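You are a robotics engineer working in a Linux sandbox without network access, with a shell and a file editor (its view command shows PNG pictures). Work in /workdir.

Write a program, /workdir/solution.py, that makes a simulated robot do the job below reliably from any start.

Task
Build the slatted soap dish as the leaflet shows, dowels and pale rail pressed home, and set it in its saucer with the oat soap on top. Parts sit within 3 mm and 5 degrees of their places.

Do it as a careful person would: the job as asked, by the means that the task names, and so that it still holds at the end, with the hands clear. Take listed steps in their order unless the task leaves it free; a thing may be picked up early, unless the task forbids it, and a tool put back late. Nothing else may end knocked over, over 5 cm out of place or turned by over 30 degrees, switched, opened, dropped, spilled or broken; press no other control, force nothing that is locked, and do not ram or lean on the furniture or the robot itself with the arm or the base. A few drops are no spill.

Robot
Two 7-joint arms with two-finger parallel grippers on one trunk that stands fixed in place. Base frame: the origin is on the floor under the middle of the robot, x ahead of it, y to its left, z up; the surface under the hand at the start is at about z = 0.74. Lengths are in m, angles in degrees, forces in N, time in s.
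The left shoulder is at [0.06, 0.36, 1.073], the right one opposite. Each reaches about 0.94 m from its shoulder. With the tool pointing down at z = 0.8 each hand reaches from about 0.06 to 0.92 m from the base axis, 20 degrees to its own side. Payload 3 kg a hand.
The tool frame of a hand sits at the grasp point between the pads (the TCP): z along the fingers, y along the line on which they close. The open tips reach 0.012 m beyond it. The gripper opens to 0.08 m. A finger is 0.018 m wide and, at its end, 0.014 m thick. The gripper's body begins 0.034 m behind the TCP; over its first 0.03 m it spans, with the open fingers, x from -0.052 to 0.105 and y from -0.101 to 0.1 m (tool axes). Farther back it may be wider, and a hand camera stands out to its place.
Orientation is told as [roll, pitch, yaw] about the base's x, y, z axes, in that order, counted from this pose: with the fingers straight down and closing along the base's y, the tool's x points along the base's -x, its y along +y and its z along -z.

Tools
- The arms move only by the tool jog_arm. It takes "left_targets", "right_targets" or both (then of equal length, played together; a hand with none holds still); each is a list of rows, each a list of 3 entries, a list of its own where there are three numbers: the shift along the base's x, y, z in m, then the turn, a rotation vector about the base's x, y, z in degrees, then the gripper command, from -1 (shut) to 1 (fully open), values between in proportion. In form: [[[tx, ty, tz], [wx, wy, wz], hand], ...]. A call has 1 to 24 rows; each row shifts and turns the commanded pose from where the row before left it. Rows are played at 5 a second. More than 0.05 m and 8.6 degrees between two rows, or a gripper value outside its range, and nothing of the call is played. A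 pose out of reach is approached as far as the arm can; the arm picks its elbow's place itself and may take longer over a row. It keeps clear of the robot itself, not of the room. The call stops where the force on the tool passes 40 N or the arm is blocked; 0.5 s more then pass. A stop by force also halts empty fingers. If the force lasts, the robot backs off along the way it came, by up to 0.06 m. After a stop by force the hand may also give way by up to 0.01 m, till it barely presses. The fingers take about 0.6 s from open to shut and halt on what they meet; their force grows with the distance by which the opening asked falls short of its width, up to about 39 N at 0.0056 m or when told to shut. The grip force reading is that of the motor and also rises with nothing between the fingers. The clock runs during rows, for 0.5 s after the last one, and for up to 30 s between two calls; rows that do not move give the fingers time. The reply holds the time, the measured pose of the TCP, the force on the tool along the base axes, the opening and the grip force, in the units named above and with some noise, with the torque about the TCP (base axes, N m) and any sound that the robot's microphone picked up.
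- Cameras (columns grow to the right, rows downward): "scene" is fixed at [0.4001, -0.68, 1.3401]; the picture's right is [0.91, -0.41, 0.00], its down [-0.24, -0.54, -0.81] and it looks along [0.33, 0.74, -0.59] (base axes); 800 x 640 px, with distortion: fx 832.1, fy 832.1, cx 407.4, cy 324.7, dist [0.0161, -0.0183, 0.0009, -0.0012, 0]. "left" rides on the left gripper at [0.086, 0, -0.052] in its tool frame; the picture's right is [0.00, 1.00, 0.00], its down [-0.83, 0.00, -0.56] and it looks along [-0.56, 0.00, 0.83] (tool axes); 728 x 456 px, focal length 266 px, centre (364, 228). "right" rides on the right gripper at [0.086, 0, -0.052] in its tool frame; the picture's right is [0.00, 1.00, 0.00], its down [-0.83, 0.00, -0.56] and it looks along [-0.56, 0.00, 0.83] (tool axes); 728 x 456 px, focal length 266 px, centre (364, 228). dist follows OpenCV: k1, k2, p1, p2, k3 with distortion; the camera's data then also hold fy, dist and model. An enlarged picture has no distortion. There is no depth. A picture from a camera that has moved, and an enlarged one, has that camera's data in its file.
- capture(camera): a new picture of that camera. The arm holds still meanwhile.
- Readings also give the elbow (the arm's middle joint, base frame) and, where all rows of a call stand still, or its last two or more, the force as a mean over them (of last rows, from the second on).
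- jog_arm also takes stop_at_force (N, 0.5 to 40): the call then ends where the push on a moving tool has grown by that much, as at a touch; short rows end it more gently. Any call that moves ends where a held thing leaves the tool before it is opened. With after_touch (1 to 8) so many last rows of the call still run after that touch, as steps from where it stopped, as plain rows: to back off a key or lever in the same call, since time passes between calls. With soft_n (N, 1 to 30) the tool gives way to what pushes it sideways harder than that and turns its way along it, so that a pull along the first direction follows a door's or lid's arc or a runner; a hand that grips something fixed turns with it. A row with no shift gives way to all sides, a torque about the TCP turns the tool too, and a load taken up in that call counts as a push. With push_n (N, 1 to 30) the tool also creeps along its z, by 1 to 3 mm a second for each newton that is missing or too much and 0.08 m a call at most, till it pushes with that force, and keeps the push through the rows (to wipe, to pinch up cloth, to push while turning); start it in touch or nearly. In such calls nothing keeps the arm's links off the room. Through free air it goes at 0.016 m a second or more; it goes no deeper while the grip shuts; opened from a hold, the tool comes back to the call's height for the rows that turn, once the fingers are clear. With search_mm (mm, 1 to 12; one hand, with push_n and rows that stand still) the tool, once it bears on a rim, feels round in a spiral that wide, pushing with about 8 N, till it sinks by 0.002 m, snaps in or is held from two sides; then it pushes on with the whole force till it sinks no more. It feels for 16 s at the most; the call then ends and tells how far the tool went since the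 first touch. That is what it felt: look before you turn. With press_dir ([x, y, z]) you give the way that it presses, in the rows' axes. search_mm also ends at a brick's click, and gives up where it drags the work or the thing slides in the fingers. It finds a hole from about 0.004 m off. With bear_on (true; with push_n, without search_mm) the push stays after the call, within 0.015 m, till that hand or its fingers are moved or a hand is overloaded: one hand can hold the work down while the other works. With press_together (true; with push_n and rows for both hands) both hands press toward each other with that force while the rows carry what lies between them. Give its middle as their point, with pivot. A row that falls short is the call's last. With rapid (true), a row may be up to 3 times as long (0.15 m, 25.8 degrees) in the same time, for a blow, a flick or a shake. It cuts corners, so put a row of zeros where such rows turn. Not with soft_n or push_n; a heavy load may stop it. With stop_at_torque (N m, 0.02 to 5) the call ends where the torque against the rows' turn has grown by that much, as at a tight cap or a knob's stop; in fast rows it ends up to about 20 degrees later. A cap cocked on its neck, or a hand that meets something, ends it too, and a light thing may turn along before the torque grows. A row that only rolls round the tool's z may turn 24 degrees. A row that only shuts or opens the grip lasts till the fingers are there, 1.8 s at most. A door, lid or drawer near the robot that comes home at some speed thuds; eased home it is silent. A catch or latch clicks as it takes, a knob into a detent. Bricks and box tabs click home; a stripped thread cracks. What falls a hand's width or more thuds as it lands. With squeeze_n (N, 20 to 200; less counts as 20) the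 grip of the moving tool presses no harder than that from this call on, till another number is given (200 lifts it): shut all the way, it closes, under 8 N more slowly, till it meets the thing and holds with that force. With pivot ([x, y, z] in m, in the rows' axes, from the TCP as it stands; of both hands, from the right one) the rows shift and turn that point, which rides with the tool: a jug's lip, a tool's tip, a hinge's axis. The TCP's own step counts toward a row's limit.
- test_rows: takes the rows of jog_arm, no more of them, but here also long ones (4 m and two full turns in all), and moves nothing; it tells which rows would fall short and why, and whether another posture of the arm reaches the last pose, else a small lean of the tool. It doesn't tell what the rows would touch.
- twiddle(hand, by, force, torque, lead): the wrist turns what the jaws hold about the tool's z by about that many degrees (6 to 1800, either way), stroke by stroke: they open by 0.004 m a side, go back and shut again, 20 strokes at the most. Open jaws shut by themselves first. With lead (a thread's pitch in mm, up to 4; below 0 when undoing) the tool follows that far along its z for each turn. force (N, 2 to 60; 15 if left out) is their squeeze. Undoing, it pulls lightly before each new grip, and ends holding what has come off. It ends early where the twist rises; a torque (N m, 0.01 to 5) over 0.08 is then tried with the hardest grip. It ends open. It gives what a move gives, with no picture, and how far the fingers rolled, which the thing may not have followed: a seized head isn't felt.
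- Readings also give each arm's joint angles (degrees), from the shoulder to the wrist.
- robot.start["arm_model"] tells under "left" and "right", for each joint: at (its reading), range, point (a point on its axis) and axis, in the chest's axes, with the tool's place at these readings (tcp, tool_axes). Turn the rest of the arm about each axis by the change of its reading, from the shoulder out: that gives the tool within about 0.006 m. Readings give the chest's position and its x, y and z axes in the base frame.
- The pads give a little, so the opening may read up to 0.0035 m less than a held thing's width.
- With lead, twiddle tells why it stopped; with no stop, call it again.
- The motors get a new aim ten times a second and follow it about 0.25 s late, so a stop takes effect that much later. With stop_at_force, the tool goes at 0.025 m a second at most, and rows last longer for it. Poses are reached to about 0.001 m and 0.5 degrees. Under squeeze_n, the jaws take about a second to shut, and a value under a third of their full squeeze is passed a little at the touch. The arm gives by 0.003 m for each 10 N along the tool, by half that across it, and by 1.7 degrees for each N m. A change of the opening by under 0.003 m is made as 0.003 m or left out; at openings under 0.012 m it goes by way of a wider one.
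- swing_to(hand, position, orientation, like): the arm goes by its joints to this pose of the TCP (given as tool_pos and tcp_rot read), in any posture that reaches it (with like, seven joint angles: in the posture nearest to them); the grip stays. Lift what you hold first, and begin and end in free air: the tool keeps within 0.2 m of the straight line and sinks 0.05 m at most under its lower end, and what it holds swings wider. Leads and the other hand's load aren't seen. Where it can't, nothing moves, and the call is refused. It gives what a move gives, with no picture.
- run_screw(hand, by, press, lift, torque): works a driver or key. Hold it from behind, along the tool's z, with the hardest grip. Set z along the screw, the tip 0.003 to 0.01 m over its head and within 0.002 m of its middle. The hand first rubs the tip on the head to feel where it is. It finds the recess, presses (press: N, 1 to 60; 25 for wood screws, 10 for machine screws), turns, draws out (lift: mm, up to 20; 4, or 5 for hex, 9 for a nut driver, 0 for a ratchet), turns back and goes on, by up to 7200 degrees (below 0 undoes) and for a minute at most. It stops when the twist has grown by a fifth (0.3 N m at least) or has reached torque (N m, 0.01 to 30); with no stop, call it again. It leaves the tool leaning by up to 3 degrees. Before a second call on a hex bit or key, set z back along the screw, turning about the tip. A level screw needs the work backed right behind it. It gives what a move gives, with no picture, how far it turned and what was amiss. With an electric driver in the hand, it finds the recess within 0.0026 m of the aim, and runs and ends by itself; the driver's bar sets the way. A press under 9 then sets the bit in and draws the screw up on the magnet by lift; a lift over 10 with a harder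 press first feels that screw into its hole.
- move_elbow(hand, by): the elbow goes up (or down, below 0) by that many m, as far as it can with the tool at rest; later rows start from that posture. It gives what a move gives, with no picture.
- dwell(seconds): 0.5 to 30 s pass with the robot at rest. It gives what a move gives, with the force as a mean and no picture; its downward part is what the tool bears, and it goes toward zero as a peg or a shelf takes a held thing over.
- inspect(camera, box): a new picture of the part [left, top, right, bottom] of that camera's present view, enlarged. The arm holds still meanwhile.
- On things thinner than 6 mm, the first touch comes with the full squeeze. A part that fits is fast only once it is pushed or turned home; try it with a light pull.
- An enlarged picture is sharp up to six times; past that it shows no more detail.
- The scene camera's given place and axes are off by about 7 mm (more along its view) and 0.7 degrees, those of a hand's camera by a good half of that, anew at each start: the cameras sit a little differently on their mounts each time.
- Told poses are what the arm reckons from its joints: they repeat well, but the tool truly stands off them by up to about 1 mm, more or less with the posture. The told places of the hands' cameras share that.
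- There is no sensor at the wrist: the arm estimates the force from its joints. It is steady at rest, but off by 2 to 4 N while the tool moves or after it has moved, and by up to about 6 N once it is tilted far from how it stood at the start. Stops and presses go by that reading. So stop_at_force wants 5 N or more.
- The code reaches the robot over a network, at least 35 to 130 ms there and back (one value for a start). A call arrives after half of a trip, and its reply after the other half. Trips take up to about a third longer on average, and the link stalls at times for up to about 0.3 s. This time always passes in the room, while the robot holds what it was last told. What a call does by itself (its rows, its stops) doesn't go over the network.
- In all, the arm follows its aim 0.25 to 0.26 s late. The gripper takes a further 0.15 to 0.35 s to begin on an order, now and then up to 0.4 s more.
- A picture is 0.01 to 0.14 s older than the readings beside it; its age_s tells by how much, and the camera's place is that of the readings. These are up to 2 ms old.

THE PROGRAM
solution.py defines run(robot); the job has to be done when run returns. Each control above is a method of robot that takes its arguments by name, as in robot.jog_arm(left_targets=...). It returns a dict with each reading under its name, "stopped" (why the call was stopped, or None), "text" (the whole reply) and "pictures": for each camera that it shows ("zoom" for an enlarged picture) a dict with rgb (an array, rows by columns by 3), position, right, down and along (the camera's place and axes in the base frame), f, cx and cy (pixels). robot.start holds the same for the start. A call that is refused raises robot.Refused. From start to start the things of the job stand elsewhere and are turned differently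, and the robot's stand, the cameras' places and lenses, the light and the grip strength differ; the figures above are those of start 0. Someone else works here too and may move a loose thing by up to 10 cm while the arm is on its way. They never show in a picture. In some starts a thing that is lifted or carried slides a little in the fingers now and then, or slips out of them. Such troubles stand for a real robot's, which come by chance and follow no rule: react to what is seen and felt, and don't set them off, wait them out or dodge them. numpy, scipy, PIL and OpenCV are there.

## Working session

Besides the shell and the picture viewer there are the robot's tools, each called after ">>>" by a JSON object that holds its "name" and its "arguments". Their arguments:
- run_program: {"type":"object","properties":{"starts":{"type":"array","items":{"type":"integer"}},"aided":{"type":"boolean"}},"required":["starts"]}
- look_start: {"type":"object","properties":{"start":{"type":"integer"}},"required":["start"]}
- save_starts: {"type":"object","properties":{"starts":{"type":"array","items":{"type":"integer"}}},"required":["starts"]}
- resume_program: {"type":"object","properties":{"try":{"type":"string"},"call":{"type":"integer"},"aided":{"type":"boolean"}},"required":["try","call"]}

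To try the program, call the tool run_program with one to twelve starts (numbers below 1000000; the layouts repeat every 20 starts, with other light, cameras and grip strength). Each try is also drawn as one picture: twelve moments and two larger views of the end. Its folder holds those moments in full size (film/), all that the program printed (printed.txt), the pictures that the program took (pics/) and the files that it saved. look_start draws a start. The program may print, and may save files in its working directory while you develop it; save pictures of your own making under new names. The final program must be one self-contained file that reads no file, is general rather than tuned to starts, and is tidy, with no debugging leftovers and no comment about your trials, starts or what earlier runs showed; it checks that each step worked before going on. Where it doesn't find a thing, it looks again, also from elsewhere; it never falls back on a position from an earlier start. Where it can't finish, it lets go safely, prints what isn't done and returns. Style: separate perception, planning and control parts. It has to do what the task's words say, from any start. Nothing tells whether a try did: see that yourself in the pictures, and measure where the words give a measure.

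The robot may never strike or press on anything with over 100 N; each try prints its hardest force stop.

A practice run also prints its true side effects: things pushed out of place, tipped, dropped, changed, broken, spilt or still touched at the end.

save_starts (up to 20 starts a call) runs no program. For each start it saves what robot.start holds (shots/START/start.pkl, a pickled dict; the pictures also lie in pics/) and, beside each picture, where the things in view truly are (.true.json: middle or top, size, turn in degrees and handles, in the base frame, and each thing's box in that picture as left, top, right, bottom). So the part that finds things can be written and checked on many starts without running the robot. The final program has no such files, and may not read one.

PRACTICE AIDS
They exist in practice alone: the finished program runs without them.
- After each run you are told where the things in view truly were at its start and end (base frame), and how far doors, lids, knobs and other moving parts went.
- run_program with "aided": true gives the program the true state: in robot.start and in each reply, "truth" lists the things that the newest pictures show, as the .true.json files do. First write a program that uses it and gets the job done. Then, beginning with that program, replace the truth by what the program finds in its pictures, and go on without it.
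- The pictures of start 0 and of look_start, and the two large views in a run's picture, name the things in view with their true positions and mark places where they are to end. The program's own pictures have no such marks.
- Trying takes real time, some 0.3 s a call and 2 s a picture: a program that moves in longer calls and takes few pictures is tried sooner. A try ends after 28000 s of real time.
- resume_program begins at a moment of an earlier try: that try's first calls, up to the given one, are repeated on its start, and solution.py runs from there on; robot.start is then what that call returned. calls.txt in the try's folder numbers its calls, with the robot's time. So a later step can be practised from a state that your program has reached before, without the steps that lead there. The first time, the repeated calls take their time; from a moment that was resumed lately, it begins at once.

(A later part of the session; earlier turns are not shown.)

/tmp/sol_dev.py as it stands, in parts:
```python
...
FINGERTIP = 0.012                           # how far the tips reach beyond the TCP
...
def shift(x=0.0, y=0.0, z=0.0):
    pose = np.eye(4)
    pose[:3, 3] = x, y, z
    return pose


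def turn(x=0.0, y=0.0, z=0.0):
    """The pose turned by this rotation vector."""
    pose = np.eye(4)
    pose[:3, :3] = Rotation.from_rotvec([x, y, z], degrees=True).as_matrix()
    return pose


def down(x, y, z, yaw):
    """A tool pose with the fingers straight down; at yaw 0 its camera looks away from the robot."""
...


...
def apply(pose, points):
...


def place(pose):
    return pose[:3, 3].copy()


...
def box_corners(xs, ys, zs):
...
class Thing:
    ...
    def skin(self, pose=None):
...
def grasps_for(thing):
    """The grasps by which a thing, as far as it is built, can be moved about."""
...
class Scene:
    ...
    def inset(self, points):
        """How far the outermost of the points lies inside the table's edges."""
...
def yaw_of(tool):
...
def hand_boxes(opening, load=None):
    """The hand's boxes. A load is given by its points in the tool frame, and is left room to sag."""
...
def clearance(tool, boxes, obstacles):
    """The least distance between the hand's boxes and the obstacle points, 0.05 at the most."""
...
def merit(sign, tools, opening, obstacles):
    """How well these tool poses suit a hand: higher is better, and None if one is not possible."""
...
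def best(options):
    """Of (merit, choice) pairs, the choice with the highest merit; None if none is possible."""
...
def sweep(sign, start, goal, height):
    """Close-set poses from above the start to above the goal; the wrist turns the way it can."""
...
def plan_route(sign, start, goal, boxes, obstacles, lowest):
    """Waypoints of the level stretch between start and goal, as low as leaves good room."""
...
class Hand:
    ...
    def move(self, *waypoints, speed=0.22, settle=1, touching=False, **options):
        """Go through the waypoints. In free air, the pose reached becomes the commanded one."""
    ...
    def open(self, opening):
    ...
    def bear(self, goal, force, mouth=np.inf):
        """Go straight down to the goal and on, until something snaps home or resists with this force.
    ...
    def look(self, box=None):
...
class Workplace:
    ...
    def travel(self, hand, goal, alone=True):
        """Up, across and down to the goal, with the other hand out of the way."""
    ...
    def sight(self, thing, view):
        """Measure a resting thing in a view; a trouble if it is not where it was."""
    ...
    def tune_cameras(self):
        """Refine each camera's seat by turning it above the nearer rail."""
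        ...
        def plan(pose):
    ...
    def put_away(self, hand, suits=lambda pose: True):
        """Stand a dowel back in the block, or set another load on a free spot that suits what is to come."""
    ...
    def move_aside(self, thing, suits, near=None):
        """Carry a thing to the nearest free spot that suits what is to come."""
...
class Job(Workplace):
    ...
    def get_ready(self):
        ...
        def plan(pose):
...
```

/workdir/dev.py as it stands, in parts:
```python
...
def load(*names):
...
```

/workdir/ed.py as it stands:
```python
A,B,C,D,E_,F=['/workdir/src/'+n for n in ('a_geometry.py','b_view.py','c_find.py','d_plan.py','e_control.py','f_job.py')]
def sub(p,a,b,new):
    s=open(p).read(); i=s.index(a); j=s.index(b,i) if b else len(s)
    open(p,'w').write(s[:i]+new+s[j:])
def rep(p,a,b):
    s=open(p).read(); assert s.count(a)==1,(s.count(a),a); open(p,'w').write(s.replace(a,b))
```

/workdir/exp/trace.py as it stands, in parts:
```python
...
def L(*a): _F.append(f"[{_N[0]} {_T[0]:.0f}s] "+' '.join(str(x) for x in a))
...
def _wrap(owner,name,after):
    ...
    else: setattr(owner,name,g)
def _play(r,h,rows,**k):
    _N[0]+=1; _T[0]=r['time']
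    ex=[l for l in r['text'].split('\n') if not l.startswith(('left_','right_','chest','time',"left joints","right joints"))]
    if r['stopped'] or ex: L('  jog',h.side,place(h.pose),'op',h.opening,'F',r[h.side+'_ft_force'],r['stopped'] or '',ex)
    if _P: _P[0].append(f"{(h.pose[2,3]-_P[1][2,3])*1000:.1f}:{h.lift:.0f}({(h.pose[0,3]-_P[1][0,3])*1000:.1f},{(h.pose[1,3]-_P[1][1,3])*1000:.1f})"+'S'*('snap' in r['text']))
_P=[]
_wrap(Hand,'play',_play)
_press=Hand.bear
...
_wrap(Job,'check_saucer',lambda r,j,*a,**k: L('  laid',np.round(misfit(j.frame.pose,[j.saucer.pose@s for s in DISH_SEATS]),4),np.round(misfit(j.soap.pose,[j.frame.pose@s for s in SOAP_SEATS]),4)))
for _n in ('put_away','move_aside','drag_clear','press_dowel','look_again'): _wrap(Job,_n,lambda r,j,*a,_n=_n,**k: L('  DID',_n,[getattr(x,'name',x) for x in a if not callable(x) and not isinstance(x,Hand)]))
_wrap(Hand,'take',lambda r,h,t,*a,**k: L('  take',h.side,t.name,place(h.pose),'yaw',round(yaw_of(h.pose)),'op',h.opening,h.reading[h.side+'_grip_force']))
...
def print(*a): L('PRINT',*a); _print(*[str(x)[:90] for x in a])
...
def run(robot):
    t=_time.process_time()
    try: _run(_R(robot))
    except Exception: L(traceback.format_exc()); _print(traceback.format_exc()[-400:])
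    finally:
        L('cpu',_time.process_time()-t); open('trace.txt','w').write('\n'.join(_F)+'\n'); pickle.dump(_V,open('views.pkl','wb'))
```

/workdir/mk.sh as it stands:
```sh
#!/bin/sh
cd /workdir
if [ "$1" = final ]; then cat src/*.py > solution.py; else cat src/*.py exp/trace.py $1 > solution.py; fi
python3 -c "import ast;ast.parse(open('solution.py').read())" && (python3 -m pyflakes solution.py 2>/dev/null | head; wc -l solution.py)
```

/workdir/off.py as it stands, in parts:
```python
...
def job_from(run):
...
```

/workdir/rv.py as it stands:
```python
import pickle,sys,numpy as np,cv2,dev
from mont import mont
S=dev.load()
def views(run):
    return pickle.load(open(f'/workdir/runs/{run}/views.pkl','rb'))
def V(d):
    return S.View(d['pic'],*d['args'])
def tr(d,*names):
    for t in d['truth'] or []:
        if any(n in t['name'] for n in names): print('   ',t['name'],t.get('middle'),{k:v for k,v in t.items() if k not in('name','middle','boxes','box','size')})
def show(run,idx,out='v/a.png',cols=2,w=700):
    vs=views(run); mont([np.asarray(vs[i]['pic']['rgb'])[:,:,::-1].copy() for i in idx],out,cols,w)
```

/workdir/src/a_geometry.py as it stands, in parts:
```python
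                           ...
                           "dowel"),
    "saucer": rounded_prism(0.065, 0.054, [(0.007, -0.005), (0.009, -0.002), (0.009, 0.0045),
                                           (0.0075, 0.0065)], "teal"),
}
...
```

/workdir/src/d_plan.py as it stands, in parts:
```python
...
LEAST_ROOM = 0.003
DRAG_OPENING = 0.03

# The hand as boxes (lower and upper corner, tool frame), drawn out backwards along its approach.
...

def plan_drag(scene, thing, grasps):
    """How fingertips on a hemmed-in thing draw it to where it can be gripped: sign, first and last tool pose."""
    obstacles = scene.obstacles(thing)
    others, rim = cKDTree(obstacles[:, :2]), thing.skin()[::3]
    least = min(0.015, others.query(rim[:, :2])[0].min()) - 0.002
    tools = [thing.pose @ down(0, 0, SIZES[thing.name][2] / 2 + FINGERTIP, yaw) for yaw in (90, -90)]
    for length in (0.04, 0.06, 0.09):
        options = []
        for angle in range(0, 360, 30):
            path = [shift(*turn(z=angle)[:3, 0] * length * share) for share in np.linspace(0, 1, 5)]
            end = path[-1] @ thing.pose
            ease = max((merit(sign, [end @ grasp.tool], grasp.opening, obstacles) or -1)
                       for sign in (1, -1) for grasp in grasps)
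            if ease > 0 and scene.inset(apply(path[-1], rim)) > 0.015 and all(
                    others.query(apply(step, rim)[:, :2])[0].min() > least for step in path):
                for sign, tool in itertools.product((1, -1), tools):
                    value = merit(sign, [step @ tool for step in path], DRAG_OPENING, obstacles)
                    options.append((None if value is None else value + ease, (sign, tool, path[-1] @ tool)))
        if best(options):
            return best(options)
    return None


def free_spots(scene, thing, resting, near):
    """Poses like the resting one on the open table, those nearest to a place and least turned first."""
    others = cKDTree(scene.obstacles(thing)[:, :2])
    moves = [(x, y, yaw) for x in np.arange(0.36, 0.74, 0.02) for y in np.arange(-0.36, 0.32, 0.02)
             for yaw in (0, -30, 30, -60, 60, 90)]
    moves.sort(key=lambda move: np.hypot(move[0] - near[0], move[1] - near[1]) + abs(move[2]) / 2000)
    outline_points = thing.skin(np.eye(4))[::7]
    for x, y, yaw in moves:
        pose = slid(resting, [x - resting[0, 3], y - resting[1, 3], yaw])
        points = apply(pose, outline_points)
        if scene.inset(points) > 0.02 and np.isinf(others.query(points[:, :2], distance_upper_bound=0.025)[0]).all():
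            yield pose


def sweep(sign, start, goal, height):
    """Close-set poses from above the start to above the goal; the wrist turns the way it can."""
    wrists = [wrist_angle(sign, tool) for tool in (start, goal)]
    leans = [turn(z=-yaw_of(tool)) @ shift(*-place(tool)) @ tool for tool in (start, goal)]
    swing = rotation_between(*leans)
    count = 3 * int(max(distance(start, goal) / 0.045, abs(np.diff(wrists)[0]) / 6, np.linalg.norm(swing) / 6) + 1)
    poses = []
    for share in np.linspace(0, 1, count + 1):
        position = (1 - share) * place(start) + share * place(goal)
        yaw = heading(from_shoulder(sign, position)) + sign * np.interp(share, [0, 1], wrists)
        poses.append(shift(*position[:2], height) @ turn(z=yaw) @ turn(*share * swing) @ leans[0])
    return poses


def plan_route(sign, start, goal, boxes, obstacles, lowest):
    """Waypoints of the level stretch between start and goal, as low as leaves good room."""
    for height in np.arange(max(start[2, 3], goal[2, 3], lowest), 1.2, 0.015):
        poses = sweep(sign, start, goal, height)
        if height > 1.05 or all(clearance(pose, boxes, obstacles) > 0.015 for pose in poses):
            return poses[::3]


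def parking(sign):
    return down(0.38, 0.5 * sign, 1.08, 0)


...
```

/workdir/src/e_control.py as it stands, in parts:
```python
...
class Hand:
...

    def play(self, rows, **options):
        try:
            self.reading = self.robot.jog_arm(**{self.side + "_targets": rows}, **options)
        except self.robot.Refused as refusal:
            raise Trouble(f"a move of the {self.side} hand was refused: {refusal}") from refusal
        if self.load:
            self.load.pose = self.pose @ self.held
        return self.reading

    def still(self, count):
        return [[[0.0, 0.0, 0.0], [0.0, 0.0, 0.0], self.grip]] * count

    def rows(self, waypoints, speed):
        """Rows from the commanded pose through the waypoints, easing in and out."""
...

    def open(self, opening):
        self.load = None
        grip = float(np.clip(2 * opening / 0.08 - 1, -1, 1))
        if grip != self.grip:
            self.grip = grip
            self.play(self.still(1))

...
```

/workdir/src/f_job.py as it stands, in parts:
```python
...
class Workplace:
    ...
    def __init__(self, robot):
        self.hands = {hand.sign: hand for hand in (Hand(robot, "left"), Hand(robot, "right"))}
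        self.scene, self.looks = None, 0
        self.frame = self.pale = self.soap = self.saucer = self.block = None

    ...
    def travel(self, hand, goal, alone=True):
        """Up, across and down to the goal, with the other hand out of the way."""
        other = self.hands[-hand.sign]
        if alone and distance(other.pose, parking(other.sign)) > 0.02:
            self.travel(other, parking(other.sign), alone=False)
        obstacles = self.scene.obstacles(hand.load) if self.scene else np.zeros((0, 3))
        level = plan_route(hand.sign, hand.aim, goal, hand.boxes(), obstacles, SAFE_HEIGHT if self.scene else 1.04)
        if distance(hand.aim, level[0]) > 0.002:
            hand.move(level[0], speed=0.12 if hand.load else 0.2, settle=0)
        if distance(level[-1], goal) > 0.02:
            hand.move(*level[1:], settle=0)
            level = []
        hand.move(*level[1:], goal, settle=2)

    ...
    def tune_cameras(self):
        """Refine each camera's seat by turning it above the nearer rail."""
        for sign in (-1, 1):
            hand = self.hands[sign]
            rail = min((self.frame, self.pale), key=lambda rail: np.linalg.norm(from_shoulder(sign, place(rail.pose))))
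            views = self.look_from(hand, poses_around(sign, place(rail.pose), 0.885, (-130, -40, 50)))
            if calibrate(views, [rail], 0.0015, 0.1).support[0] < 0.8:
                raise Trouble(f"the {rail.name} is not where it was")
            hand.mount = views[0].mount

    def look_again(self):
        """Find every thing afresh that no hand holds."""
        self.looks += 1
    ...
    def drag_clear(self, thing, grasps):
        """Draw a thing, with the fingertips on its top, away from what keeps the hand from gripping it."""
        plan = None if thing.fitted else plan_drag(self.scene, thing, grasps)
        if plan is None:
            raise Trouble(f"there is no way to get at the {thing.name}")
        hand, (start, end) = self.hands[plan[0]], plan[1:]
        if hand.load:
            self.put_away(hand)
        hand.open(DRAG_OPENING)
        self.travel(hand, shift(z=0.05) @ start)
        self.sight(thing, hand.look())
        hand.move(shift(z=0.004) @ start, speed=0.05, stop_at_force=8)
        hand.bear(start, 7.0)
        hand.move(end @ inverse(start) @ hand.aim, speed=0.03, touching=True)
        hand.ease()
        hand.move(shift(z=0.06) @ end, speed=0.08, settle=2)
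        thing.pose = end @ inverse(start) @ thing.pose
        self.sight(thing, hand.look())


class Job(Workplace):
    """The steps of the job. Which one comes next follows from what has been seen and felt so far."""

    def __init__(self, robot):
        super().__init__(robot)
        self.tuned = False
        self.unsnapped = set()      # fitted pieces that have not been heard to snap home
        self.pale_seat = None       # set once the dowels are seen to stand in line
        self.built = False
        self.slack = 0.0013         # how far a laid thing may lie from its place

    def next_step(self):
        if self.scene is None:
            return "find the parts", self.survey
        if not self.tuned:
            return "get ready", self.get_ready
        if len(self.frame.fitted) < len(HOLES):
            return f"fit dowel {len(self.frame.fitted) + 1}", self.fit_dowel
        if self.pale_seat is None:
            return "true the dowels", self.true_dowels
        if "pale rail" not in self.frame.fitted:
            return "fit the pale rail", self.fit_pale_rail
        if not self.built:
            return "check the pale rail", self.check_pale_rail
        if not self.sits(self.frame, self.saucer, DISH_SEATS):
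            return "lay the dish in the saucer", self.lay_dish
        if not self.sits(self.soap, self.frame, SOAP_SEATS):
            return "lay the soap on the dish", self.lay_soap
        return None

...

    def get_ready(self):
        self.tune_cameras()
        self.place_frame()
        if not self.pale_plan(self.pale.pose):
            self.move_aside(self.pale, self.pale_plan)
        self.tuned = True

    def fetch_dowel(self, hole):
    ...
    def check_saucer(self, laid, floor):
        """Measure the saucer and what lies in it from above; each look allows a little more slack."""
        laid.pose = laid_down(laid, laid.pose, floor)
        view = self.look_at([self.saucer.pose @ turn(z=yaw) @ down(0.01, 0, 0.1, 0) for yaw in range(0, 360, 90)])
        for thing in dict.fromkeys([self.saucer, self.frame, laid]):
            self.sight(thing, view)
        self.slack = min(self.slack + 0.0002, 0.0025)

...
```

```bash
cd /workdir && cat > t.py <<'E'
from ed import *
rep(A,'''[(0.007, -0.005), (0.009, -0.002), (0.009, 0.0045),
                                           (0.0075, 0.0065)], "teal"),''','''[(0.003, -0.0065), (0.007, -0.005), (0.009, -0.002), (0.009, 0.0045),
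                                           (0.0075, 0.0065)], "teal"),''')
rep(D,"DRAG_OPENING = 0.03\n","")
sub(D,"def plan_drag(","def free_spots",'''def fingertips_on(thing):
    """Tool poses, upright and leaning, that have the shut fingertips on the middle of a thing's top."""
    top = [*place(thing.pose)[:2], thing.skin()[:, 2].max()]
    for yaw, lean in itertools.product(range(0, 360, 30), ((0, 0), (25, 0), (-25, 0), (0, 25), (0, -25))):
        tool = down(0, 0, 0, yaw) @ turn(*lean)
        tips = apply(tool, box_corners((-0.009, 0.009), (-0.014, 0.014), (FINGERTIP,)))
        yield shift(*top - tips[tips[:, 2] < tips[:, 2].min() + 1e-6].mean(axis=0)) @ tool


def plan_drag(scene, thing, grasps):
    """How fingertips on a hemmed-in thing draw it to where it can be gripped: sign, tool pose and shift."""
    obstacles = scene.obstacles(thing)
    others, rim = cKDTree(obstacles[:, :2]), thing.skin()[::3]
    least = min(0.015, others.query(rim[:, :2])[0].min()) - 0.002
    holds = [(sign, tool) for sign in (1, -1) for tool in fingertips_on(thing)
             if merit(sign, [tool], 0.0, obstacles) is not None]
    options = []
    for length, angle in itertools.product((0.04, 0.06, 0.09), range(0, 360, 30)):
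        path = [shift(*turn(z=angle)[:3, 0] * length * share) for share in np.linspace(0, 1, 5)]
        ease = max((merit(sign, [path[-1] @ thing.pose @ grasp.tool], grasp.opening, obstacles) or -1)
                   for sign in (1, -1) for grasp in grasps)
        if ease > 0 and scene.inset(apply(path[-1], rim)) > 0.015 and all(
                others.query(apply(step, rim)[:, :2])[0].min() > least for step in path):
            options.append((ease - 5 * length, path))
    for _, path in sorted(options, key=lambda option: -option[0]):
        rated = [(merit(sign, [step @ tool for step in path], 0.0, obstacles), sign, tool) for sign, tool in holds]
        hold = best((value and value - 3 * tool[2, 2], (sign, tool)) for value, sign, tool in rated)
        if hold:
            return *hold, path[-1]
    return None


''')
rep(D,'''    """Close-set poses from above the start to above the goal; the wrist turns the way it can."""''','''    """Close-set poses, no lower than the height, from start to goal; the wrist turns the way it can."""''')
rep(D,"poses.append(shift(*position[:2], height) @","poses.append(shift(*position[:2], max(position[2], height)) @")
sub(D,"def plan_route(","def parking",'''def plan_route(sign, start, goal, boxes, obstacles, lowest):
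    """Waypoints from above the start to above the goal, as low as leaves good room."""
    for height in np.arange(lowest, 1.1, 0.015):
        poses = sweep(sign, start, goal, height)
        if all(clearance(pose, boxes, obstacles) > 0.015 for pose in poses):
            break
    return poses[::3]


''')
sub(F,"        hand, (start, end) = self.hands[plan[0]], plan[1:]","class Job",'''        hand, (tool, way) = self.hands[plan[0]], plan[1:]
        if hand.load:
            self.put_away(hand)
        hand.open(0.06)
        self.travel(hand, shift(z=0.06) @ tool)
        planned_at = place(thing.pose)
        self.sight(thing, hand.look())
        tool = shift(*place(thing.pose) - planned_at) @ tool
        hand.open(0.0)
        hand.move(shift(z=0.004) @ tool, speed=0.05, stop_at_force=8)
        hand.bear(tool, 7.0)
        hand.move(way @ hand.aim, speed=0.03, touching=True)
        hand.move(shift(z=0.06) @ hand.aim, speed=0.05, settle=2)
        hand.open(0.06)
        thing.pose = way @ thing.pose
        self.sight(thing, hand.look())


''')
rep(F,"down(0.01, 0, 0.1, 0) for yaw in range(0, 360, 90)])","down(0.01, 0, 0.1, 0) for yaw in (0, 180)])")
rep(F,'''"""Measure the saucer and what lies in it from above; each look allows a little more slack."""''','''"""Measure the saucer and what lies in it, looking along the rails; each look allows a little more slack."""''')
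rep(F,'''        self.tuned = False
''','''        self.tuned = self.arranged = False
''')
rep(F,'''        if not self.tuned:
            return "get ready", self.get_ready
''','''        if not self.tuned:
            return "tune the cameras", self.tune_cameras
        if not self.arranged:
            return "arrange the rails", self.arrange_rails
''')
rep(F,'''    def get_ready(self):
        self.tune_cameras()
''','''    def arrange_rails(self):
''')
rep(F,'''            self.move_aside(self.pale, self.pale_plan)
        self.tuned = True
''','''            self.move_aside(self.pale, self.pale_plan)
        self.arranged = True
''')
rep(F,'''            hand.mount = views[0].mount

    def look_again''','''            hand.mount = views[0].mount
        self.tuned = True

    def look_again''')
rep(F,"        self.tuned = self.arranged = False\n","        self.arranged = False\n")
rep(F,"self.scene, self.looks = None, 0","self.scene, self.looks, self.tuned = None, 0, False")
rep('exp/trace.py',"    if _P: _P[0].append","    q=np.array(r[h.side+'_joint angles']); _Q.append((h.side,_N[0],q,place(h.pose)))\n    if _P: _P[0].append")
rep('exp/trace.py',"_P=[]\n","_P=[]; _Q=[]\n")
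rep('exp/trace.py',"pickle.dump(_V,open('views.pkl','wb'))","pickle.dump(_V,open('views.pkl','wb')); pickle.dump(_Q,open('joints.pkl','wb'))")
E
python3 t.py && ./mk.sh && python3 -c "
import pickle;print([k for k in pickle.load(open('shots/1/start.pkl','rb'))])" && cat > t.py <<'E'
from off import *
import time
for r,n in (('018_start2','pale'),('018_start3','soap')):
    j=job_from(r); th=getattr(j,n); sc=j.scene
    t0=time.time(); p=S.plan_drag(sc,th,S.grasps_for(th)); print(p and (p[0],S.place(p[1]),p[1][:3,2],S.yaw_of(p[1]),S.place(p[2])),time.time()-t0, S.clearance(p[1],S.hand_boxes(0),sc.obstacles(th)))
E
python3 t.py
```

```text
1647 solution.py
['stopped', 'text', 'time', 'left_tool_pos', 'left_tcp_rot', 'left_ft_force', 'left_torque', 'left_opening', 'left_grip_force', 'left_joint angles', 'left_elbow', 'right_tool_pos', 'right_tcp_rot', 'right_ft_force', 'right_torque', 'right_opening', 'right_grip_force', 'right_joint angles', 'right_elbow', 'chest position', 'chest axes', 'pictures', 'arm_model']
(-1, array([ 0.6134, -0.3651,  0.7697]), array([-0.2113, -0.366 , -0.9063]), np.float64(59.99999999999997), array([0.  , 0.06, 0.  ])) 0.4259915351867676 0.014972881688452662
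(-1, array([ 0.6896, -0.2757,  0.778 ]), array([ 0.,  0., -1.]), np.float64(30.000000000000014), array([0.  , 0.09, 0.  ])) 0.23918771743774414 0.019822331766387896
```

>>> {"name": "run_program", "arguments": {"starts": [1,2,3,5], "aided": true}}

```text
start 1: the program ran to its end; ended at 559 s after 369 calls; force stops 0; side effects: none; picture: runs/019_start1/film.png
truly, at the start (base frame, m): drip saucer middle [0.68, -0.033, 0.746], turned -170.0 degrees; dark rail middle [0.511, -0.206, 0.747], turned 69.0 degrees; oat soap middle [0.702, -0.198, 0.753], turned 144.0 degrees; slat dowel middle [0.479, 0.008, 0.783], turned 80.0 degrees; slat dowel middle [0.472, -0.032, 0.783], turned 80.0 degrees; slat dowel middle [0.518, 0.0, 0.783], turned 80.0 degrees; slat dowel middle [0.511, -0.039, 0.783], turned 80.0 degrees; slat dowel middle [0.558, -0.007, 0.783], turned 80.0 degrees; slat dowel middle [0.55, -0.046, 0.783], turned 80.0 degrees; pale rail middle [0.63, -0.321, 0.747], turned 140.0 degrees; leaflet middle [0.881, -0.014, 0.873], turned -92.0 degrees; rose lip balm middle [0.555, -0.432, 0.776], turned -125.0 degrees; honey lip balm middle [0.605, -0.432, 0.776], turned -25.0 degrees; honey lip balm middle [0.655, -0.432, 0.776], turned -100.0 degrees; dowel block middle [0.515, -0.019, 0.752], turned -100.0 degrees; mint lip balm middle [0.555, -0.478, 0.776], turned -75.0 degrees
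truly, at the end (base frame, m): drip saucer middle [0.68, -0.033, 0.746], turned -170.0 degrees; dark rail middle [0.674, 0.002, 0.758], turned 10.0 degrees; oat soap middle [0.681, -0.033, 0.775], turned -169.0 degrees; slat dowel middle [0.633, -0.042, 0.757], turned 10.0 degrees; slat dowel middle [0.69, -0.032, 0.757], turned 10.0 degrees; slat dowel middle [0.652, -0.039, 0.757], turned 10.0 degrees; slat dowel middle [0.709, -0.028, 0.757], turned 10.0 degrees; slat dowel middle [0.671, -0.035, 0.757], turned 10.0 degrees; slat dowel middle [0.729, -0.025, 0.757], turned 10.0 degrees; pale rail middle [0.687, -0.07, 0.758], turned 10.0 degrees; mint lip balm middle [0.555, -0.478, 0.776], turned -75.0 degrees; rose lip balm middle [0.555, -0.432, 0.776], turned -125.0 degrees; mint lip balm middle [0.605, -0.478, 0.776], turned -150.0 degrees; honey lip balm middle [0.605, -0.432, 0.776], turned -25.0 degrees; pouring block middle [0.605, -0.455, 0.75], turned -90.0 degrees; rose lip balm middle [0.655, -0.478, 0.776], turned -50.0 degrees
The dish is built and lies in its saucer with the soap.

start 2: the program ran to its end; ended at 566 s after 369 calls; force stops 0; side effects: none; picture: runs/019_start2/film.png
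truly, at the start (base frame, m): drip saucer middle [0.638, -0.077, 0.746], turned -85.0 degrees; dark rail middle [0.455, -0.052, 0.747], turned -107.0 degrees; oat soap middle [0.51, -0.198, 0.753], turned -67.0 degrees; slat dowel middle [0.581, 0.155, 0.783], turned 80.0 degrees; slat dowel middle [0.574, 0.115, 0.783], turned 80.0 degrees; slat dowel middle [0.621, 0.148, 0.783], turned 80.0 degrees; slat dowel middle [0.614, 0.108, 0.783], turned 80.0 degrees; slat dowel middle [0.66, 0.14, 0.783], turned 80.0 degrees; slat dowel middle [0.653, 0.101, 0.783], turned 80.0 degrees; pale rail middle [0.614, -0.362, 0.747], turned 10.0 degrees; rose lip balm middle [0.555, -0.432, 0.776], turned -125.0 degrees; dowel block middle [0.617, 0.128, 0.752], turned -100.0 degrees; honey lip balm middle [0.605, -0.432, 0.776], turned -25.0 degrees; mint lip balm middle [0.555, -0.478, 0.776], turned -75.0 degrees; honey lip balm middle [0.655, -0.432, 0.776], turned -100.0 degrees; mint lip balm middle [0.605, -0.478, 0.776], turned -150.0 degrees
truly, at the end (base frame, m): drip saucer middle [0.638, -0.077, 0.746], turned -85.0 degrees; dark rail middle [0.675, -0.075, 0.758], turned 95.0 degrees; oat soap middle [0.638, -0.078, 0.775], turned -85.0 degrees; slat dowel middle [0.638, -0.069, 0.757], turned -85.0 degrees; slat dowel middle [0.634, -0.03, 0.757], turned -85.0 degrees; slat dowel middle [0.641, -0.107, 0.757], turned -84.0 degrees; slat dowel middle [0.636, -0.049, 0.757], turned -85.0 degrees; slat dowel middle [0.643, -0.127, 0.758], turned -85.0 degrees; slat dowel middle [0.64, -0.088, 0.757], turned -85.0 degrees; pale rail middle [0.602, -0.081, 0.758], turned -85.0 degrees; mint lip balm middle [0.555, -0.478, 0.776], turned -75.0 degrees; rose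 lip balm middle [0.555, -0.432, 0.776], turned -125.0 degrees; mint lip balm middle [0.605, -0.478, 0.776], turned -150.0 degrees; honey lip balm middle [0.605, -0.432, 0.776], turned -25.0 degrees; pouring block middle [0.605, -0.455, 0.75], turned -90.0 degrees; rose lip balm middle [0.655, -0.478, 0.776], turned -50.0 degrees
The dish is built and lies in its saucer with the soap.

start 3: the program ran to its end; ended at 620 s after 363 calls; force stops 0; side effects: none; picture: runs/019_start3/film.png
truly, at the start (base frame, m): drip saucer middle [0.676, -0.01, 0.746], turned -92.0 degrees; dark rail middle [0.541, 0.035, 0.747], turned -131.0 degrees; oat soap middle [0.691, -0.275, 0.753], turned -103.0 degrees; slat dowel middle [0.569, 0.242, 0.783], turned 68.0 degrees; slat dowel middle [0.554, 0.205, 0.783], turned 68.0 degrees; slat dowel middle [0.606, 0.227, 0.783], turned 68.0 degrees; slat dowel middle [0.591, 0.19, 0.783], turned 68.0 degrees; slat dowel middle [0.644, 0.212, 0.783], turned 68.0 degrees; slat dowel middle [0.628, 0.175, 0.783], turned 68.0 degrees; pale rail middle [0.558, -0.216, 0.747], turned -14.0 degrees; dowel block middle [0.599, 0.208, 0.752], turned -112.0 degrees; honey lip balm middle [0.605, -0.382, 0.776], turned -25.0 degrees; honey lip balm middle [0.655, -0.382, 0.776], turned -100.0 degrees; rose lip balm middle [0.555, -0.382, 0.776], turned -125.0 degrees; mint lip balm middle [0.605, -0.428, 0.776], turned -150.0 degrees; rose lip balm middle [0.655, -0.428, 0.776], turned -50.0 degrees
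truly, at the end (base frame, m): drip saucer middle [0.676, -0.01, 0.746], turned -92.0 degrees; dark rail middle [0.664, -0.036, 0.767], turned 86.0 degrees; oat soap middle [0.691, -0.275, 0.753], turned -103.0 degrees; slat dowel middle [0.624, -0.082, 0.76], turned -96.0 degrees; slat dowel middle [0.628, -0.023, 0.761], turned -92.0 degrees; slat dowel middle [0.627, -0.043, 0.761], turned -80.0 degrees; slat dowel middle [0.631, 0.016, 0.761], turned -88.0 degrees; slat dowel middle [0.626, -0.062, 0.76], turned -93.0 degrees; slat dowel middle [0.63, -0.004, 0.761], turned -92.0 degrees; pale rail middle [0.592, -0.031, 0.754], turned -94.0 degrees; mint lip balm middle [0.555, -0.428, 0.776], turned -75.0 degrees; rose lip balm middle [0.555, -0.382, 0.776], turned -125.0 degrees; mint lip balm middle [0.605, -0.428, 0.776], turned -150.0 degrees; honey lip balm middle [0.605, -0.382, 0.776], turned -25.0 degrees; pouring block middle [0.605, -0.405, 0.75], turned -90.0 degrees; display stand middle [0.625, -0.59, 0.766], turned -90.0 degrees
lay the dish in the saucer: the right hand stopped short: out of reach
lay the dish in the saucer: the right hand stopped short: out of reach
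lay the dish in the saucer: the right hand stopped short: out of reach
lay the dish in the saucer: the right hand stopped short: out of reach
lay the dish in the saucer: the right hand stopped short: out of reach
lay the dish in the saucer: the dark rail slipped out of the right hand
Not done from this step on: lay the dish in the saucer.

start 5: the program ran to its end; ended at 480 s after 318 calls; force stops 0; side effects: none; picture: runs/019_start5/film.png
truly, at the start (base frame, m): drip saucer middle [0.587, -0.055, 0.746], turned 39.0 degrees; dark rail middle [0.411, 0.005, 0.747], turned -22.0 degrees; oat soap middle [0.601, -0.26, 0.753], turned -122.0 degrees; slat dowel middle [0.397, 0.122, 0.783], turned 91.0 degrees; slat dowel middle [0.398, 0.082, 0.783], turned 91.0 degrees; slat dowel middle [0.437, 0.123, 0.783], turned 91.0 degrees; slat dowel middle [0.438, 0.083, 0.783], turned 91.0 degrees; slat dowel middle [0.477, 0.123, 0.783], turned 91.0 degrees; slat dowel middle [0.478, 0.083, 0.783], turned 91.0 degrees; pale rail middle [0.408, -0.17, 0.747], turned 40.0 degrees; leaflet middle [0.843, 0.045, 0.873], turned -86.0 degrees; rose lip balm middle [0.505, -0.382, 0.776], turned -125.0 degrees; honey lip balm middle [0.555, -0.382, 0.776], turned -25.0 degrees; honey lip balm middle [0.605, -0.382, 0.776], turned -100.0 degrees; mint lip balm middle [0.505, -0.428, 0.776], turned -75.0 degrees; dowel block middle [0.438, 0.103, 0.752], turned -89.0 degrees
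truly, at the end (base frame, m): drip saucer middle [0.587, -0.055, 0.746], turned 39.0 degrees; dark rail middle [0.61, -0.083, 0.757], turned 38.0 degrees; oat soap middle [0.588, -0.054, 0.775], turned -142.0 degrees; slat dowel middle [0.595, -0.048, 0.757], turned -140.0 degrees; slat dowel middle [0.55, -0.085, 0.757], turned -141.0 degrees; slat dowel middle [0.611, -0.036, 0.757], turned -140.0 degrees; slat dowel middle [0.565, -0.073, 0.757], turned -141.0 degrees; slat dowel middle [0.626, -0.024, 0.757], turned -141.0 degrees; slat dowel middle [0.58, -0.06, 0.757], turned -141.0 degrees; pale rail middle [0.565, -0.026, 0.757], turned -142.0 degrees; mint lip balm middle [0.505, -0.428, 0.776], turned -75.0 degrees; rose lip balm middle [0.505, -0.382, 0.776], turned -125.0 degrees; mint lip balm middle [0.555, -0.428, 0.776], turned -150.0 degrees; honey lip balm middle [0.555, -0.382, 0.776], turned -25.0 degrees; pouring block middle [0.555, -0.405, 0.75], turned -90.0 degrees; rose lip balm middle [0.605, -0.428, 0.776], turned -50.0 degrees
The dish is built and lies in its saucer with the soap.
```

```bash
cd /workdir && python3 res.py 19 330 | cut -c1-330 | head -70; cat > q.py <<'E'
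import pickle,sys,numpy as np,glob
np.set_printoptions(precision=3,suppress=True,linewidth=160)
for d in sorted(glob.glob(f'/workdir/runs/{int(sys.argv[1]):03d}_start*')):
    Q=pickle.load(open(d+'/joints.pkl','rb'))
    for s in('left','right'):
        q=np.array([x[2] for x in Q if x[0]==s]); print(d[-8:],s,'min',q.min(0).round(),'max',q.max(0).round())
E
python3 q.py 19
```

```text
== 019_start1 [369 559s] cpu 30.884783332
   [57 127s]   DID move_aside ['pale rail']
   [212 328s]   locate dark rail v 33 [ 0.5122 -0.2032  0.7475] 69.9 d [1.1 1.4 0.6] q 0.71 seen 0.72
   [232 354s]   leans [ 0.  -0.1 -0.1 -0.1 -0.1 -0.1] [-0.1  0.3  0.1  0.1 -0.2  0. ] [1. 1. 1. 1. 1. 1.]
   [266 406s]   gaps [0.1 0. ] 0.99
   [290 452s]   locate saucer v 43 [ 0.6786 -0.0306  0.7465] 10.3 d [0.3 1.1 0.2] q 0.65 seen 0.41
   [306 477s]   laid [0.002  0.5559] [ 0.1695 44.8486]
   [332 509s]   laid [0.0014 0.0803] [ 0.1666 45.3097]
   [366 552s]   laid [0.0012 0.0343] [0.0005 0.6535]
   [369 559s] PRINT The dish is built and lies in its saucer with the soap.
== 019_start2 [369 566s] cpu 29.731950724
   [48 114s]   DID drag_clear ['pale rail', [Grasp(tool=array([[-1.   ,  0.   ,  0.   ,  0.   ],
   [48 114s]   DID move_aside ['pale rail']
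   [235 353s]   leans [ 0.1 -0.8  0.2 -0.   0.  -0.2] [ 0.   0.5 -0.   0.1  0.  -0.2] [1. 1. 1. 1. 1. 1.]
   [253 383s]   DID press_dowel [np.int64(1), array([-0.0008,  0.0004])]
   [258 396s]   leans [ 0.1 -0.5  0.1  0.   0.1 -0.1] [ 0.1 -0.1  0.1  0.2  0.1 -0.1] [1. 1. 1. 1. 1. 1.]
   [291 451s]   gaps [0.2 0. ] 0.99
   [315 498s]   locate saucer v 47 [ 0.6388 -0.0772  0.7465] -85.1 d [0.1 0.2 0. ] q 0.72 seen 0.7
   [315 498s]   locate saucer v 47 [ 0.6388 -0.0772  0.7465] -85.1 d [0.2 0.2 0. ] q 0.73 seen 0.7
   [335 521s]   laid [0.0013 0.1642] [ 0.1774 18.207 ]
   [366 558s]   laid [0.0014 0.1749] [0.0013 0.3884]
   [369 566s] PRINT The dish is built and lies in its saucer with the soap.
== 019_start3 [363 620s] cpu 60.707184655
   [208 299s]   leans [-0.1  0.2  0.1 -0.1 -0.2 -0.1] [ 0.3 -0.3  0.1  0.2 -0.2 -0. ] [1. 1. 1. 1. 1. 1.]
   [246 353s]   gaps [ 0.2 -0. ] 0.99
   [272 406s]   jog right [ 0.7034 -0.0122  0.7913] op 0.0145 F [-0.7, -0.8, 1.7]  ['right hand out of reach, approached as far as the arm can: row 5 (row 5: joint 1, 2 at its end (1 is at the shoulder); short by 0.005 m and 0.0 degrees)']
   [273 407s] PRINT lay the dish in the saucer: the right hand stopped short: out of reach
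   [283 428s]   DID look_again []
   [292 454s]   jog right [ 0.7068 -0.0134  0.7911] op 0.0145 F [-0.4, -1.2, 0.3]  ['right hand out of reach, approached as far as the arm can: row 6 (row 6: joint 1, 2 at its end (1 is at the shoulder); short by 0.006 m and 0.0 degrees)']
   [293 455s] PRINT lay the dish in the saucer: the right hand stopped short: out of reach
   [303 476s]   DID look_again []
   [309 495s]   in hand dark rail v 52 [ 0.3  0.3 21.3] d [ 0.1 -0.2  2.6  0.5  0.1 -0.1] q 0.92 seen 2.87
   [314 506s]   jog right [ 0.7054 -0.0136  0.7935] op 0.0143 F [-0.8, -1.0, -0.5]  ['right hand out of reach, approached as far as the arm can: row 6 (row 6: joint 1, 2 at its end (1 is at the shoulder); short by 0.004 m and 0.0 degrees)']
   [315 507s] PRINT lay the dish in the saucer: the right hand stopped short: out of reach
   [325 528s]   DID look_again []
   [333 549s]   locate saucer v 60 [ 0.6758 -0.0107  0.7465] 88.2 d [ 0.1  0.1 -0. ] q 0.66 seen 0.71
   [333 549s]   locate saucer v 60 [ 0.6758 -0.0107  0.7465] 88.2 d [ 0.1  0.1 -0. ] q 0.66 seen 0.71
   [334 553s]   jog right [ 0.7029 -0.0125  0.7939] op 0.0143 F [-0.5, -1.5, -0.2]  ['right hand out of reach, approached as far as the arm can: row 6 (row 6: joint 1, 2 at its end (1 is at the shoulder); short by 0.006 m and 0.0 degrees)']
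   [335 554s] PRINT lay the dish in the saucer: the right hand stopped short: out of reach
   [345 576s]   DID look_again []
   [351 595s]   in hand dark rail v 65 [-0.   0.2 23.7] d [-0.1 -0.3  2.8  0.6 -0.   0.1] q 0.89 seen 2.94
   [356 608s]   jog right [ 0.7    -0.0118  0.7961] op 0.0143 F [0.8, -1.7, 0.4]  ['right hand out of reach, approached as far as the arm can: row 5 (row 5: joint 1, 2 at its end (1 is at the shoulder); short by 0.008 m and 0.0 degrees)']
   [357 609s] PRINT lay the dish in the saucer: the right hand stopped short: out of reach
   [360 613s] PRINT lay the dish in the saucer: the dark rail slipped out of the right hand
   [363 620s] PRINT Not done from this step on: lay the dish in the saucer.
== 019_start5 [318 480s] cpu 32.573773407000004
   [212 321s]   leans [-0.3 -0.4 -0.6 -0.   0.1  0.5] [ 0.  -0.2 -0.1  0.2 -0.   0.1] [1. 1. 1. 1. 1. 1.]
   [224 345s]   in hand pale rail v 34 [ 2.5 -0.8  8.7] d [ 2.1 -0.6  1.  -0.   0.4 -0.1] q 0.96 seen 0.82
   [245 377s]   gaps [0.2 0.2] 0.99
   [287 438s]   laid [0.0009 0.6269] [ 0.2084 19.0749]
   [315 473s]   laid [0.0008 0.5623] [0.0005 0.1485]
   [318 480s] PRINT The dish is built and lies in its saucer with the soap.
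9_start1 left min [ -10.  -85. -124.   80.  -82.    4. -145.] max [164.  45.  18. 152.  18. 103.  73.]
9_start1 right min [  -9.  -74. -136.   83.  -77.   10. -158.] max [164.   7.  22. 155.   8.  95.  84.]
9_start2 left min [ -15.  -63. -146.  103.  -44.   30. -144.] max [123.  46.  25. 153.  88.  85.  45.]
9_start2 right min [  -8.  -68. -124.   90.  -78.    5. -158.] max [161.  46.  20. 155.  46.  82.  46.]
9_start3 left min [ -67.  -46.  -29.  103.  -23.   24. -146.] max [ 54.  33.  89. 153.  80.  72.  52.]
9_start3 right min [ -10.  -99. -113.   74.  -99.   11. -158.] max [164.  35.  23. 155.  57. 102.  41.]
9_start5 left min [ -11.  -52.  -67.  105.  -34.   32. -145.] max [114.  33.  19. 156.  86.  76.  46.]
9_start5 right min [ -17.  -42.  -29.  106.  -20.    5. -158.] max [ 61.  39.  20. 159.  85.  69.  49.]
```

```bash
cd /workdir && cat > t.py <<'E'
import pickle,numpy as np
np.set_printoptions(precision=2,suppress=True,linewidth=160)
Q=pickle.load(open('runs/019_start3/joints.pkl','rb'))
last=None
for s,n,q,p in Q:
    if s=='right' and n<280 and (last is None or np.abs(q-last)[:3].max()>8): print(n,q.round(),p); last=q
print()
Q=pickle.load(open('runs/019_start1/joints.pkl','rb'))
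last=None
for s,n,q,p in Q:
    if s=='right' and (last is None or np.abs(q-last)[:3].max()>14): print(n,q.round(),p); last=q
E
python3 t.py
```

```text
1 [-10. -37. -12. 152.  -8.  65. -16.] [ 0.38 -0.5   1.08]
13 [ 10. -21.  23. 141.  10.  59.  26.] [ 0.42 -0.12  1.06]
15 [ -2. -37.   0. 155.  -0.  62.  -2.] [ 0.4  -0.37  1.06]
17 [ 14.  -8. -13. 132.  -2.  56. -88.] [ 0.55 -0.36  1.04]
19 [  21.    3.   -8.  120.    1.   58. -158.] [ 0.6  -0.24  1.04]
21 [  23.   12.   -7.  134.    2.   34. -132.] [ 0.56 -0.22  0.88]
23 [ 36.  13. -19. 134.   7.  34. -45.] [ 0.56 -0.22  0.88]
25 [ 48.  14. -32. 134.  13.  35.  41.] [ 0.56 -0.22  0.88]
27 [ 23. -48. -40. 150. -30.  73.   3.] [ 0.38 -0.5   1.08]
211 [ 54.  21. -36. 133.  23.  32.  14.] [ 0.56 -0.22  0.85]
214 [ 46.  30. -27. 131.  32.  25.   7.] [ 0.56 -0.22  0.79]
217 [ 55.  16. -38. 134.  18.  35.  17.] [ 0.56 -0.22  0.88]
218 [ 61.  29. -19. 112.  14.  41. -16.] [0.51 0.06 0.87]
244 [ 18. -46. -36. 150. -27.  71.  -0.] [ 0.38 -0.5   1.08]
258 [ 95. -19. -74. 147.  50.  31. -21.] [ 0.48 -0.12  0.97]
259 [ 135.  -26. -104.  142.   57.   18.  -28.] [ 0.48 -0.06  0.91]
261 [ 144.  -33. -110.  140.   56.   11.  -28.] [ 0.48 -0.04  0.88]
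267 [ 164.  -69. -113.   85.  -66.   70.  -28.] [ 0.67 -0.01  0.85]
270 [ 164.  -78. -112.   83.  -75.   70.  -26.] [ 0.67 -0.01  0.79]
272 [164. -99. -90.  74. -99.  88. -30.] [ 0.7  -0.01  0.79]
274 [164. -87. -96.  76. -86.  85. -29.] [ 0.7  -0.01  0.85]
275 [ 56. -82. -55. 146. -56. 102.  28.] [ 0.38 -0.5   1.08]

1 [ -9. -38. -14. 152.  -9.  66. -16.] [ 0.38 -0.5   1.08]
13 [ 11. -20.  22. 140.   8.  59.  27.] [ 0.42 -0.12  1.06]
15 [ -1. -37.  -1. 155.  -0.  62.  -2.] [ 0.4  -0.37  1.06]
17 [ 15.  -8. -15. 132.  -2.  56. -88.] [ 0.55 -0.36  1.04]
21 [  25.    6.   -6.  142.    2.   31. -131.] [ 0.51 -0.21  0.89]
25 [ 41.   7. -22. 142.   5.  32.  46.] [ 0.51 -0.21  0.89]
27 [ 18. -46. -36. 150. -27.  71.  -0.] [ 0.38 -0.5   1.08]
37 [ 130.  -37. -124.  124.  -47.   44. -103.] [ 0.61 -0.3   0.85]
60 [ 155.  -45. -119.  117.  -52.   51.  -54.] [ 0.55 -0.04  0.86]
66 [ 136.  -36. -115.  134.  -53.   42.   -8.] [ 0.51 -0.15  0.85]
92 [ 152.  -50. -115.  122.  -61.   52.  -46.] [ 0.51 -0.04  0.84]
96 [120. -31. -98. 138. -44.  47. -15.] [ 0.5  -0.17  0.91]
97 [ 132.  -35. -114.  138.  -53.   40.   -9.] [ 0.5  -0.17  0.85]
120 [ 152.  -42. -114.  128.  -55.   48.  -15.] [ 0.47 -0.03  0.86]
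126 [ 126.  -38. -110.  139.  -58.   42.   -8.] [ 0.49 -0.19  0.85]
144 [ 156.  -57. -113.  109.  -63.   61.  -63.] [ 0.56 -0.01  0.86]
150 [106. -34. -88. 142. -47.  50. -15.] [ 0.49 -0.21  0.92]
151 [ 123.  -35. -109.  142.  -56.   40.  -10.] [ 0.49 -0.21  0.85]
174 [ 155.  -55. -111.  116.  -63.   59.  -58.] [0.52 0.   0.86]
180 [104. -34. -89. 145. -49.  48. -16.] [ 0.48 -0.23  0.91]
181 [ 118.  -35. -107.  144.  -58.   40.  -11.] [ 0.48 -0.23  0.85]
202 [ 158.  -48. -114.  121.  -58.   53.  -11.] [0.48 0.01 0.86]
208 [ 99. -41. -87. 146. -56.  53. -15.] [ 0.47 -0.24  0.91]
209 [ 111.  -41. -103.  145.  -64.   45.  -10.] [ 0.47 -0.24  0.85]
231 [ 121.  -24. -104.  139.  -37.   41.   66.] [ 0.51 -0.21  0.9 ]
234 [ 120.  -53. -109.  123.  -65.   57.  -57.] [ 0.6  -0.28  0.85]
242 [ 118.  -38. -101.  143.  -58.   46.   -7.] [ 0.47 -0.19  0.87]
265 [ 122.  -22. -105.  140.  -35.   39.   65.] [ 0.51 -0.2   0.9 ]
268 [ 118.  -40. -102.  138.  -57.   49.  -12.] [ 0.51 -0.2   0.88]
284 [105. -54. -87. 148. -26.  25.  36.] [ 0.48 -0.1   1.  ]
285 [ 43. -65. -52. 148. -46.  86.  18.] [ 0.38 -0.5   1.08]
305 [ 164.  -68. -116.   83.  -64.   69.   46.] [ 0.69 -0.03  0.85]
335 [ 144.  -60. -118.   97.  -60.   63.   82.] [ 0.7  -0.2   0.85]
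345 [ 159.  -71. -117.   88.  -67.   65.   46.] [ 0.69 -0.07  0.8 ]
369 [ 50. -74. -55. 146. -52.  95.  24.] [ 0.38 -0.5   1.08]
```

```bash
cd /workdir && ls runs/019_start1 | head -20; cat > t.py <<'E'
from ed import *
rep(E_,'''    def open(self, opening):''','''    def raise_elbow(self):
        """Bring the elbow back up. Left to itself it drifts aside until a shoulder joint is at its end."""
        if abs(self.reading[self.side + "_joint angles"][2]) > 12:
            self.command(self.robot.move_elbow, hand=self.side, by=0.3)
            self.aim = self.pose

    def open(self, opening):''')
rep(E_,'''    def play(self, rows, **options):
        try:
            self.reading = self.robot.jog_arm(**{self.side + "_targets": rows}, **options)
''','''    def command(self, control, **arguments):
        try:
            self.reading = control(**arguments)
''')
rep(E_,'''        return self.reading

    def still''','''        return self.reading

    def play(self, rows, **options):
        return self.command(self.robot.jog_arm, **{self.side + "_targets": rows}, **options)

    def still''')
rep(F,'''        obstacles = self.scene.obstacles(hand.load) if self.scene else np.zeros((0, 3))
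''','''        hand.raise_elbow()
        obstacles = self.scene.obstacles(hand.load) if self.scene else np.zeros((0, 3))
''')
rep('exp/trace.py',"def _play(r,h,rows,**k):","def _play(r,h,control,**k):\n    if 'by' in k: L('  elbow',h.side,np.round(_Q[-1][2]),'->',np.round(r[h.side+'_joint angles']),place(h.pose)-place(h.aim),round(r['time']-_T[0],1))")
rep('exp/trace.py',"_wrap(Hand,'play',_play)","_wrap(Hand,'command',_play)")
rep('exp/trace.py',"if not callable(x) and not isinstance(x,Hand)","if not callable(x) and not isinstance(x,(Hand,list))")
E
python3 t.py && ./mk.sh
```

```text
calls.txt
film
film.png
joints.pkl
pics
printed.txt
solution.py
trace.txt
views.pkl
1658 solution.py
```

>>> {"name": "run_program", "arguments": {"starts": [3,11], "aided": true}}

```text
start 3: the program ran to its end; ended at 514 s after 351 calls; force stops 0; side effects: none; picture: runs/020_start3/film.png
truly, at the start (base frame, m): drip saucer middle [0.676, -0.01, 0.746], turned -92.0 degrees; dark rail middle [0.541, 0.035, 0.747], turned -131.0 degrees; oat soap middle [0.691, -0.275, 0.753], turned -103.0 degrees; slat dowel middle [0.569, 0.242, 0.783], turned 68.0 degrees; slat dowel middle [0.554, 0.205, 0.783], turned 68.0 degrees; slat dowel middle [0.606, 0.227, 0.783], turned 68.0 degrees; slat dowel middle [0.591, 0.19, 0.783], turned 68.0 degrees; slat dowel middle [0.644, 0.212, 0.783], turned 68.0 degrees; slat dowel middle [0.628, 0.175, 0.783], turned 68.0 degrees; pale rail middle [0.558, -0.216, 0.747], turned -14.0 degrees; dowel block middle [0.599, 0.208, 0.752], turned -112.0 degrees; honey lip balm middle [0.605, -0.382, 0.776], turned -25.0 degrees; honey lip balm middle [0.655, -0.382, 0.776], turned -100.0 degrees; rose lip balm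 middle [0.555, -0.382, 0.776], turned -125.0 degrees; mint lip balm middle [0.605, -0.428, 0.776], turned -150.0 degrees; rose lip balm middle [0.655, -0.428, 0.776], turned -50.0 degrees
truly, at the end (base frame, m): drip saucer middle [0.676, -0.01, 0.746], turned -92.0 degrees; dark rail middle [0.714, -0.012, 0.758], turned 88.0 degrees; oat soap middle [0.677, -0.01, 0.775], turned -92.0 degrees; slat dowel middle [0.675, -0.059, 0.757], turned -92.0 degrees; slat dowel middle [0.677, -0.001, 0.757], turned -92.0 degrees; slat dowel middle [0.677, -0.02, 0.757], turned -92.0 degrees; slat dowel middle [0.679, 0.038, 0.757], turned -92.0 degrees; slat dowel middle [0.676, -0.04, 0.757], turned -92.0 degrees; slat dowel middle [0.678, 0.019, 0.757], turned -92.0 degrees; pale rail middle [0.64, -0.009, 0.758], turned -92.0 degrees; mint lip balm middle [0.555, -0.428, 0.776], turned -75.0 degrees; rose lip balm middle [0.555, -0.382, 0.776], turned -125.0 degrees; mint lip balm middle [0.605, -0.428, 0.776], turned -150.0 degrees; honey lip balm middle [0.605, -0.382, 0.776], turned -25.0 degrees; pouring block middle [0.605, -0.405, 0.75], turned -90.0 degrees; display stand middle [0.625, -0.59, 0.766], turned -90.0 degrees
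The dish is built and lies in its saucer with the soap.

start 11: the program ran to its end; ended at 517 s after 362 calls; force stops 0; side effects: none; picture: runs/020_start11/film.png
truly, at the start (base frame, m): drip saucer middle [0.719, 0.14, 0.746], turned 177.0 degrees; dark rail middle [0.54, 0.172, 0.747], turned -104.0 degrees; oat soap middle [0.747, -0.139, 0.753], turned 66.0 degrees; slat dowel middle [0.657, 0.319, 0.783], turned 73.0 degrees; slat dowel middle [0.646, 0.28, 0.783], turned 73.0 degrees; slat dowel middle [0.696, 0.307, 0.783], turned 73.0 degrees; slat dowel middle [0.684, 0.269, 0.783], turned 73.0 degrees; slat dowel middle [0.734, 0.296, 0.783], turned 73.0 degrees; slat dowel middle [0.722, 0.257, 0.783], turned 73.0 degrees; pale rail middle [0.636, -0.079, 0.747], turned -140.0 degrees; honey lip balm middle [0.655, -0.282, 0.776], turned -25.0 degrees; rose lip balm middle [0.605, -0.282, 0.776], turned -125.0 degrees; honey lip balm middle [0.705, -0.282, 0.776], turned -100.0 degrees; dowel block middle [0.69, 0.288, 0.752], turned -107.0 degrees; mint lip balm middle [0.655, -0.328, 0.776], turned -150.0 degrees; mint lip balm middle [0.605, -0.328, 0.776], turned -75.0 degrees
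truly, at the end (base frame, m): drip saucer middle [0.719, 0.14, 0.746], turned 177.0 degrees; dark rail middle [0.721, 0.177, 0.757], turned 177.0 degrees; oat soap middle [0.719, 0.141, 0.775], turned 178.0 degrees; slat dowel middle [0.709, 0.141, 0.757], turned -2.0 degrees; slat dowel middle [0.67, 0.142, 0.757], turned -2.0 degrees; slat dowel middle [0.748, 0.139, 0.757], turned -2.0 degrees; slat dowel middle [0.69, 0.142, 0.757], turned -2.0 degrees; slat dowel middle [0.768, 0.138, 0.757], turned -3.0 degrees; slat dowel middle [0.729, 0.14, 0.757], turned -3.0 degrees; pale rail middle [0.717, 0.104, 0.757], turned 177.0 degrees; mint lip balm middle [0.605, -0.328, 0.776], turned -75.0 degrees; cap board middle [0.595, -0.665, 0.746], turned -90.0 degrees; rose lip balm middle [0.605, -0.282, 0.776], turned -125.0 degrees; display stand middle [0.675, -0.49, 0.766], turned -90.0 degrees; mint lip balm middle [0.655, -0.328, 0.776], turned -150.0 degrees
The dish is built and lies in its saucer with the soap.
```

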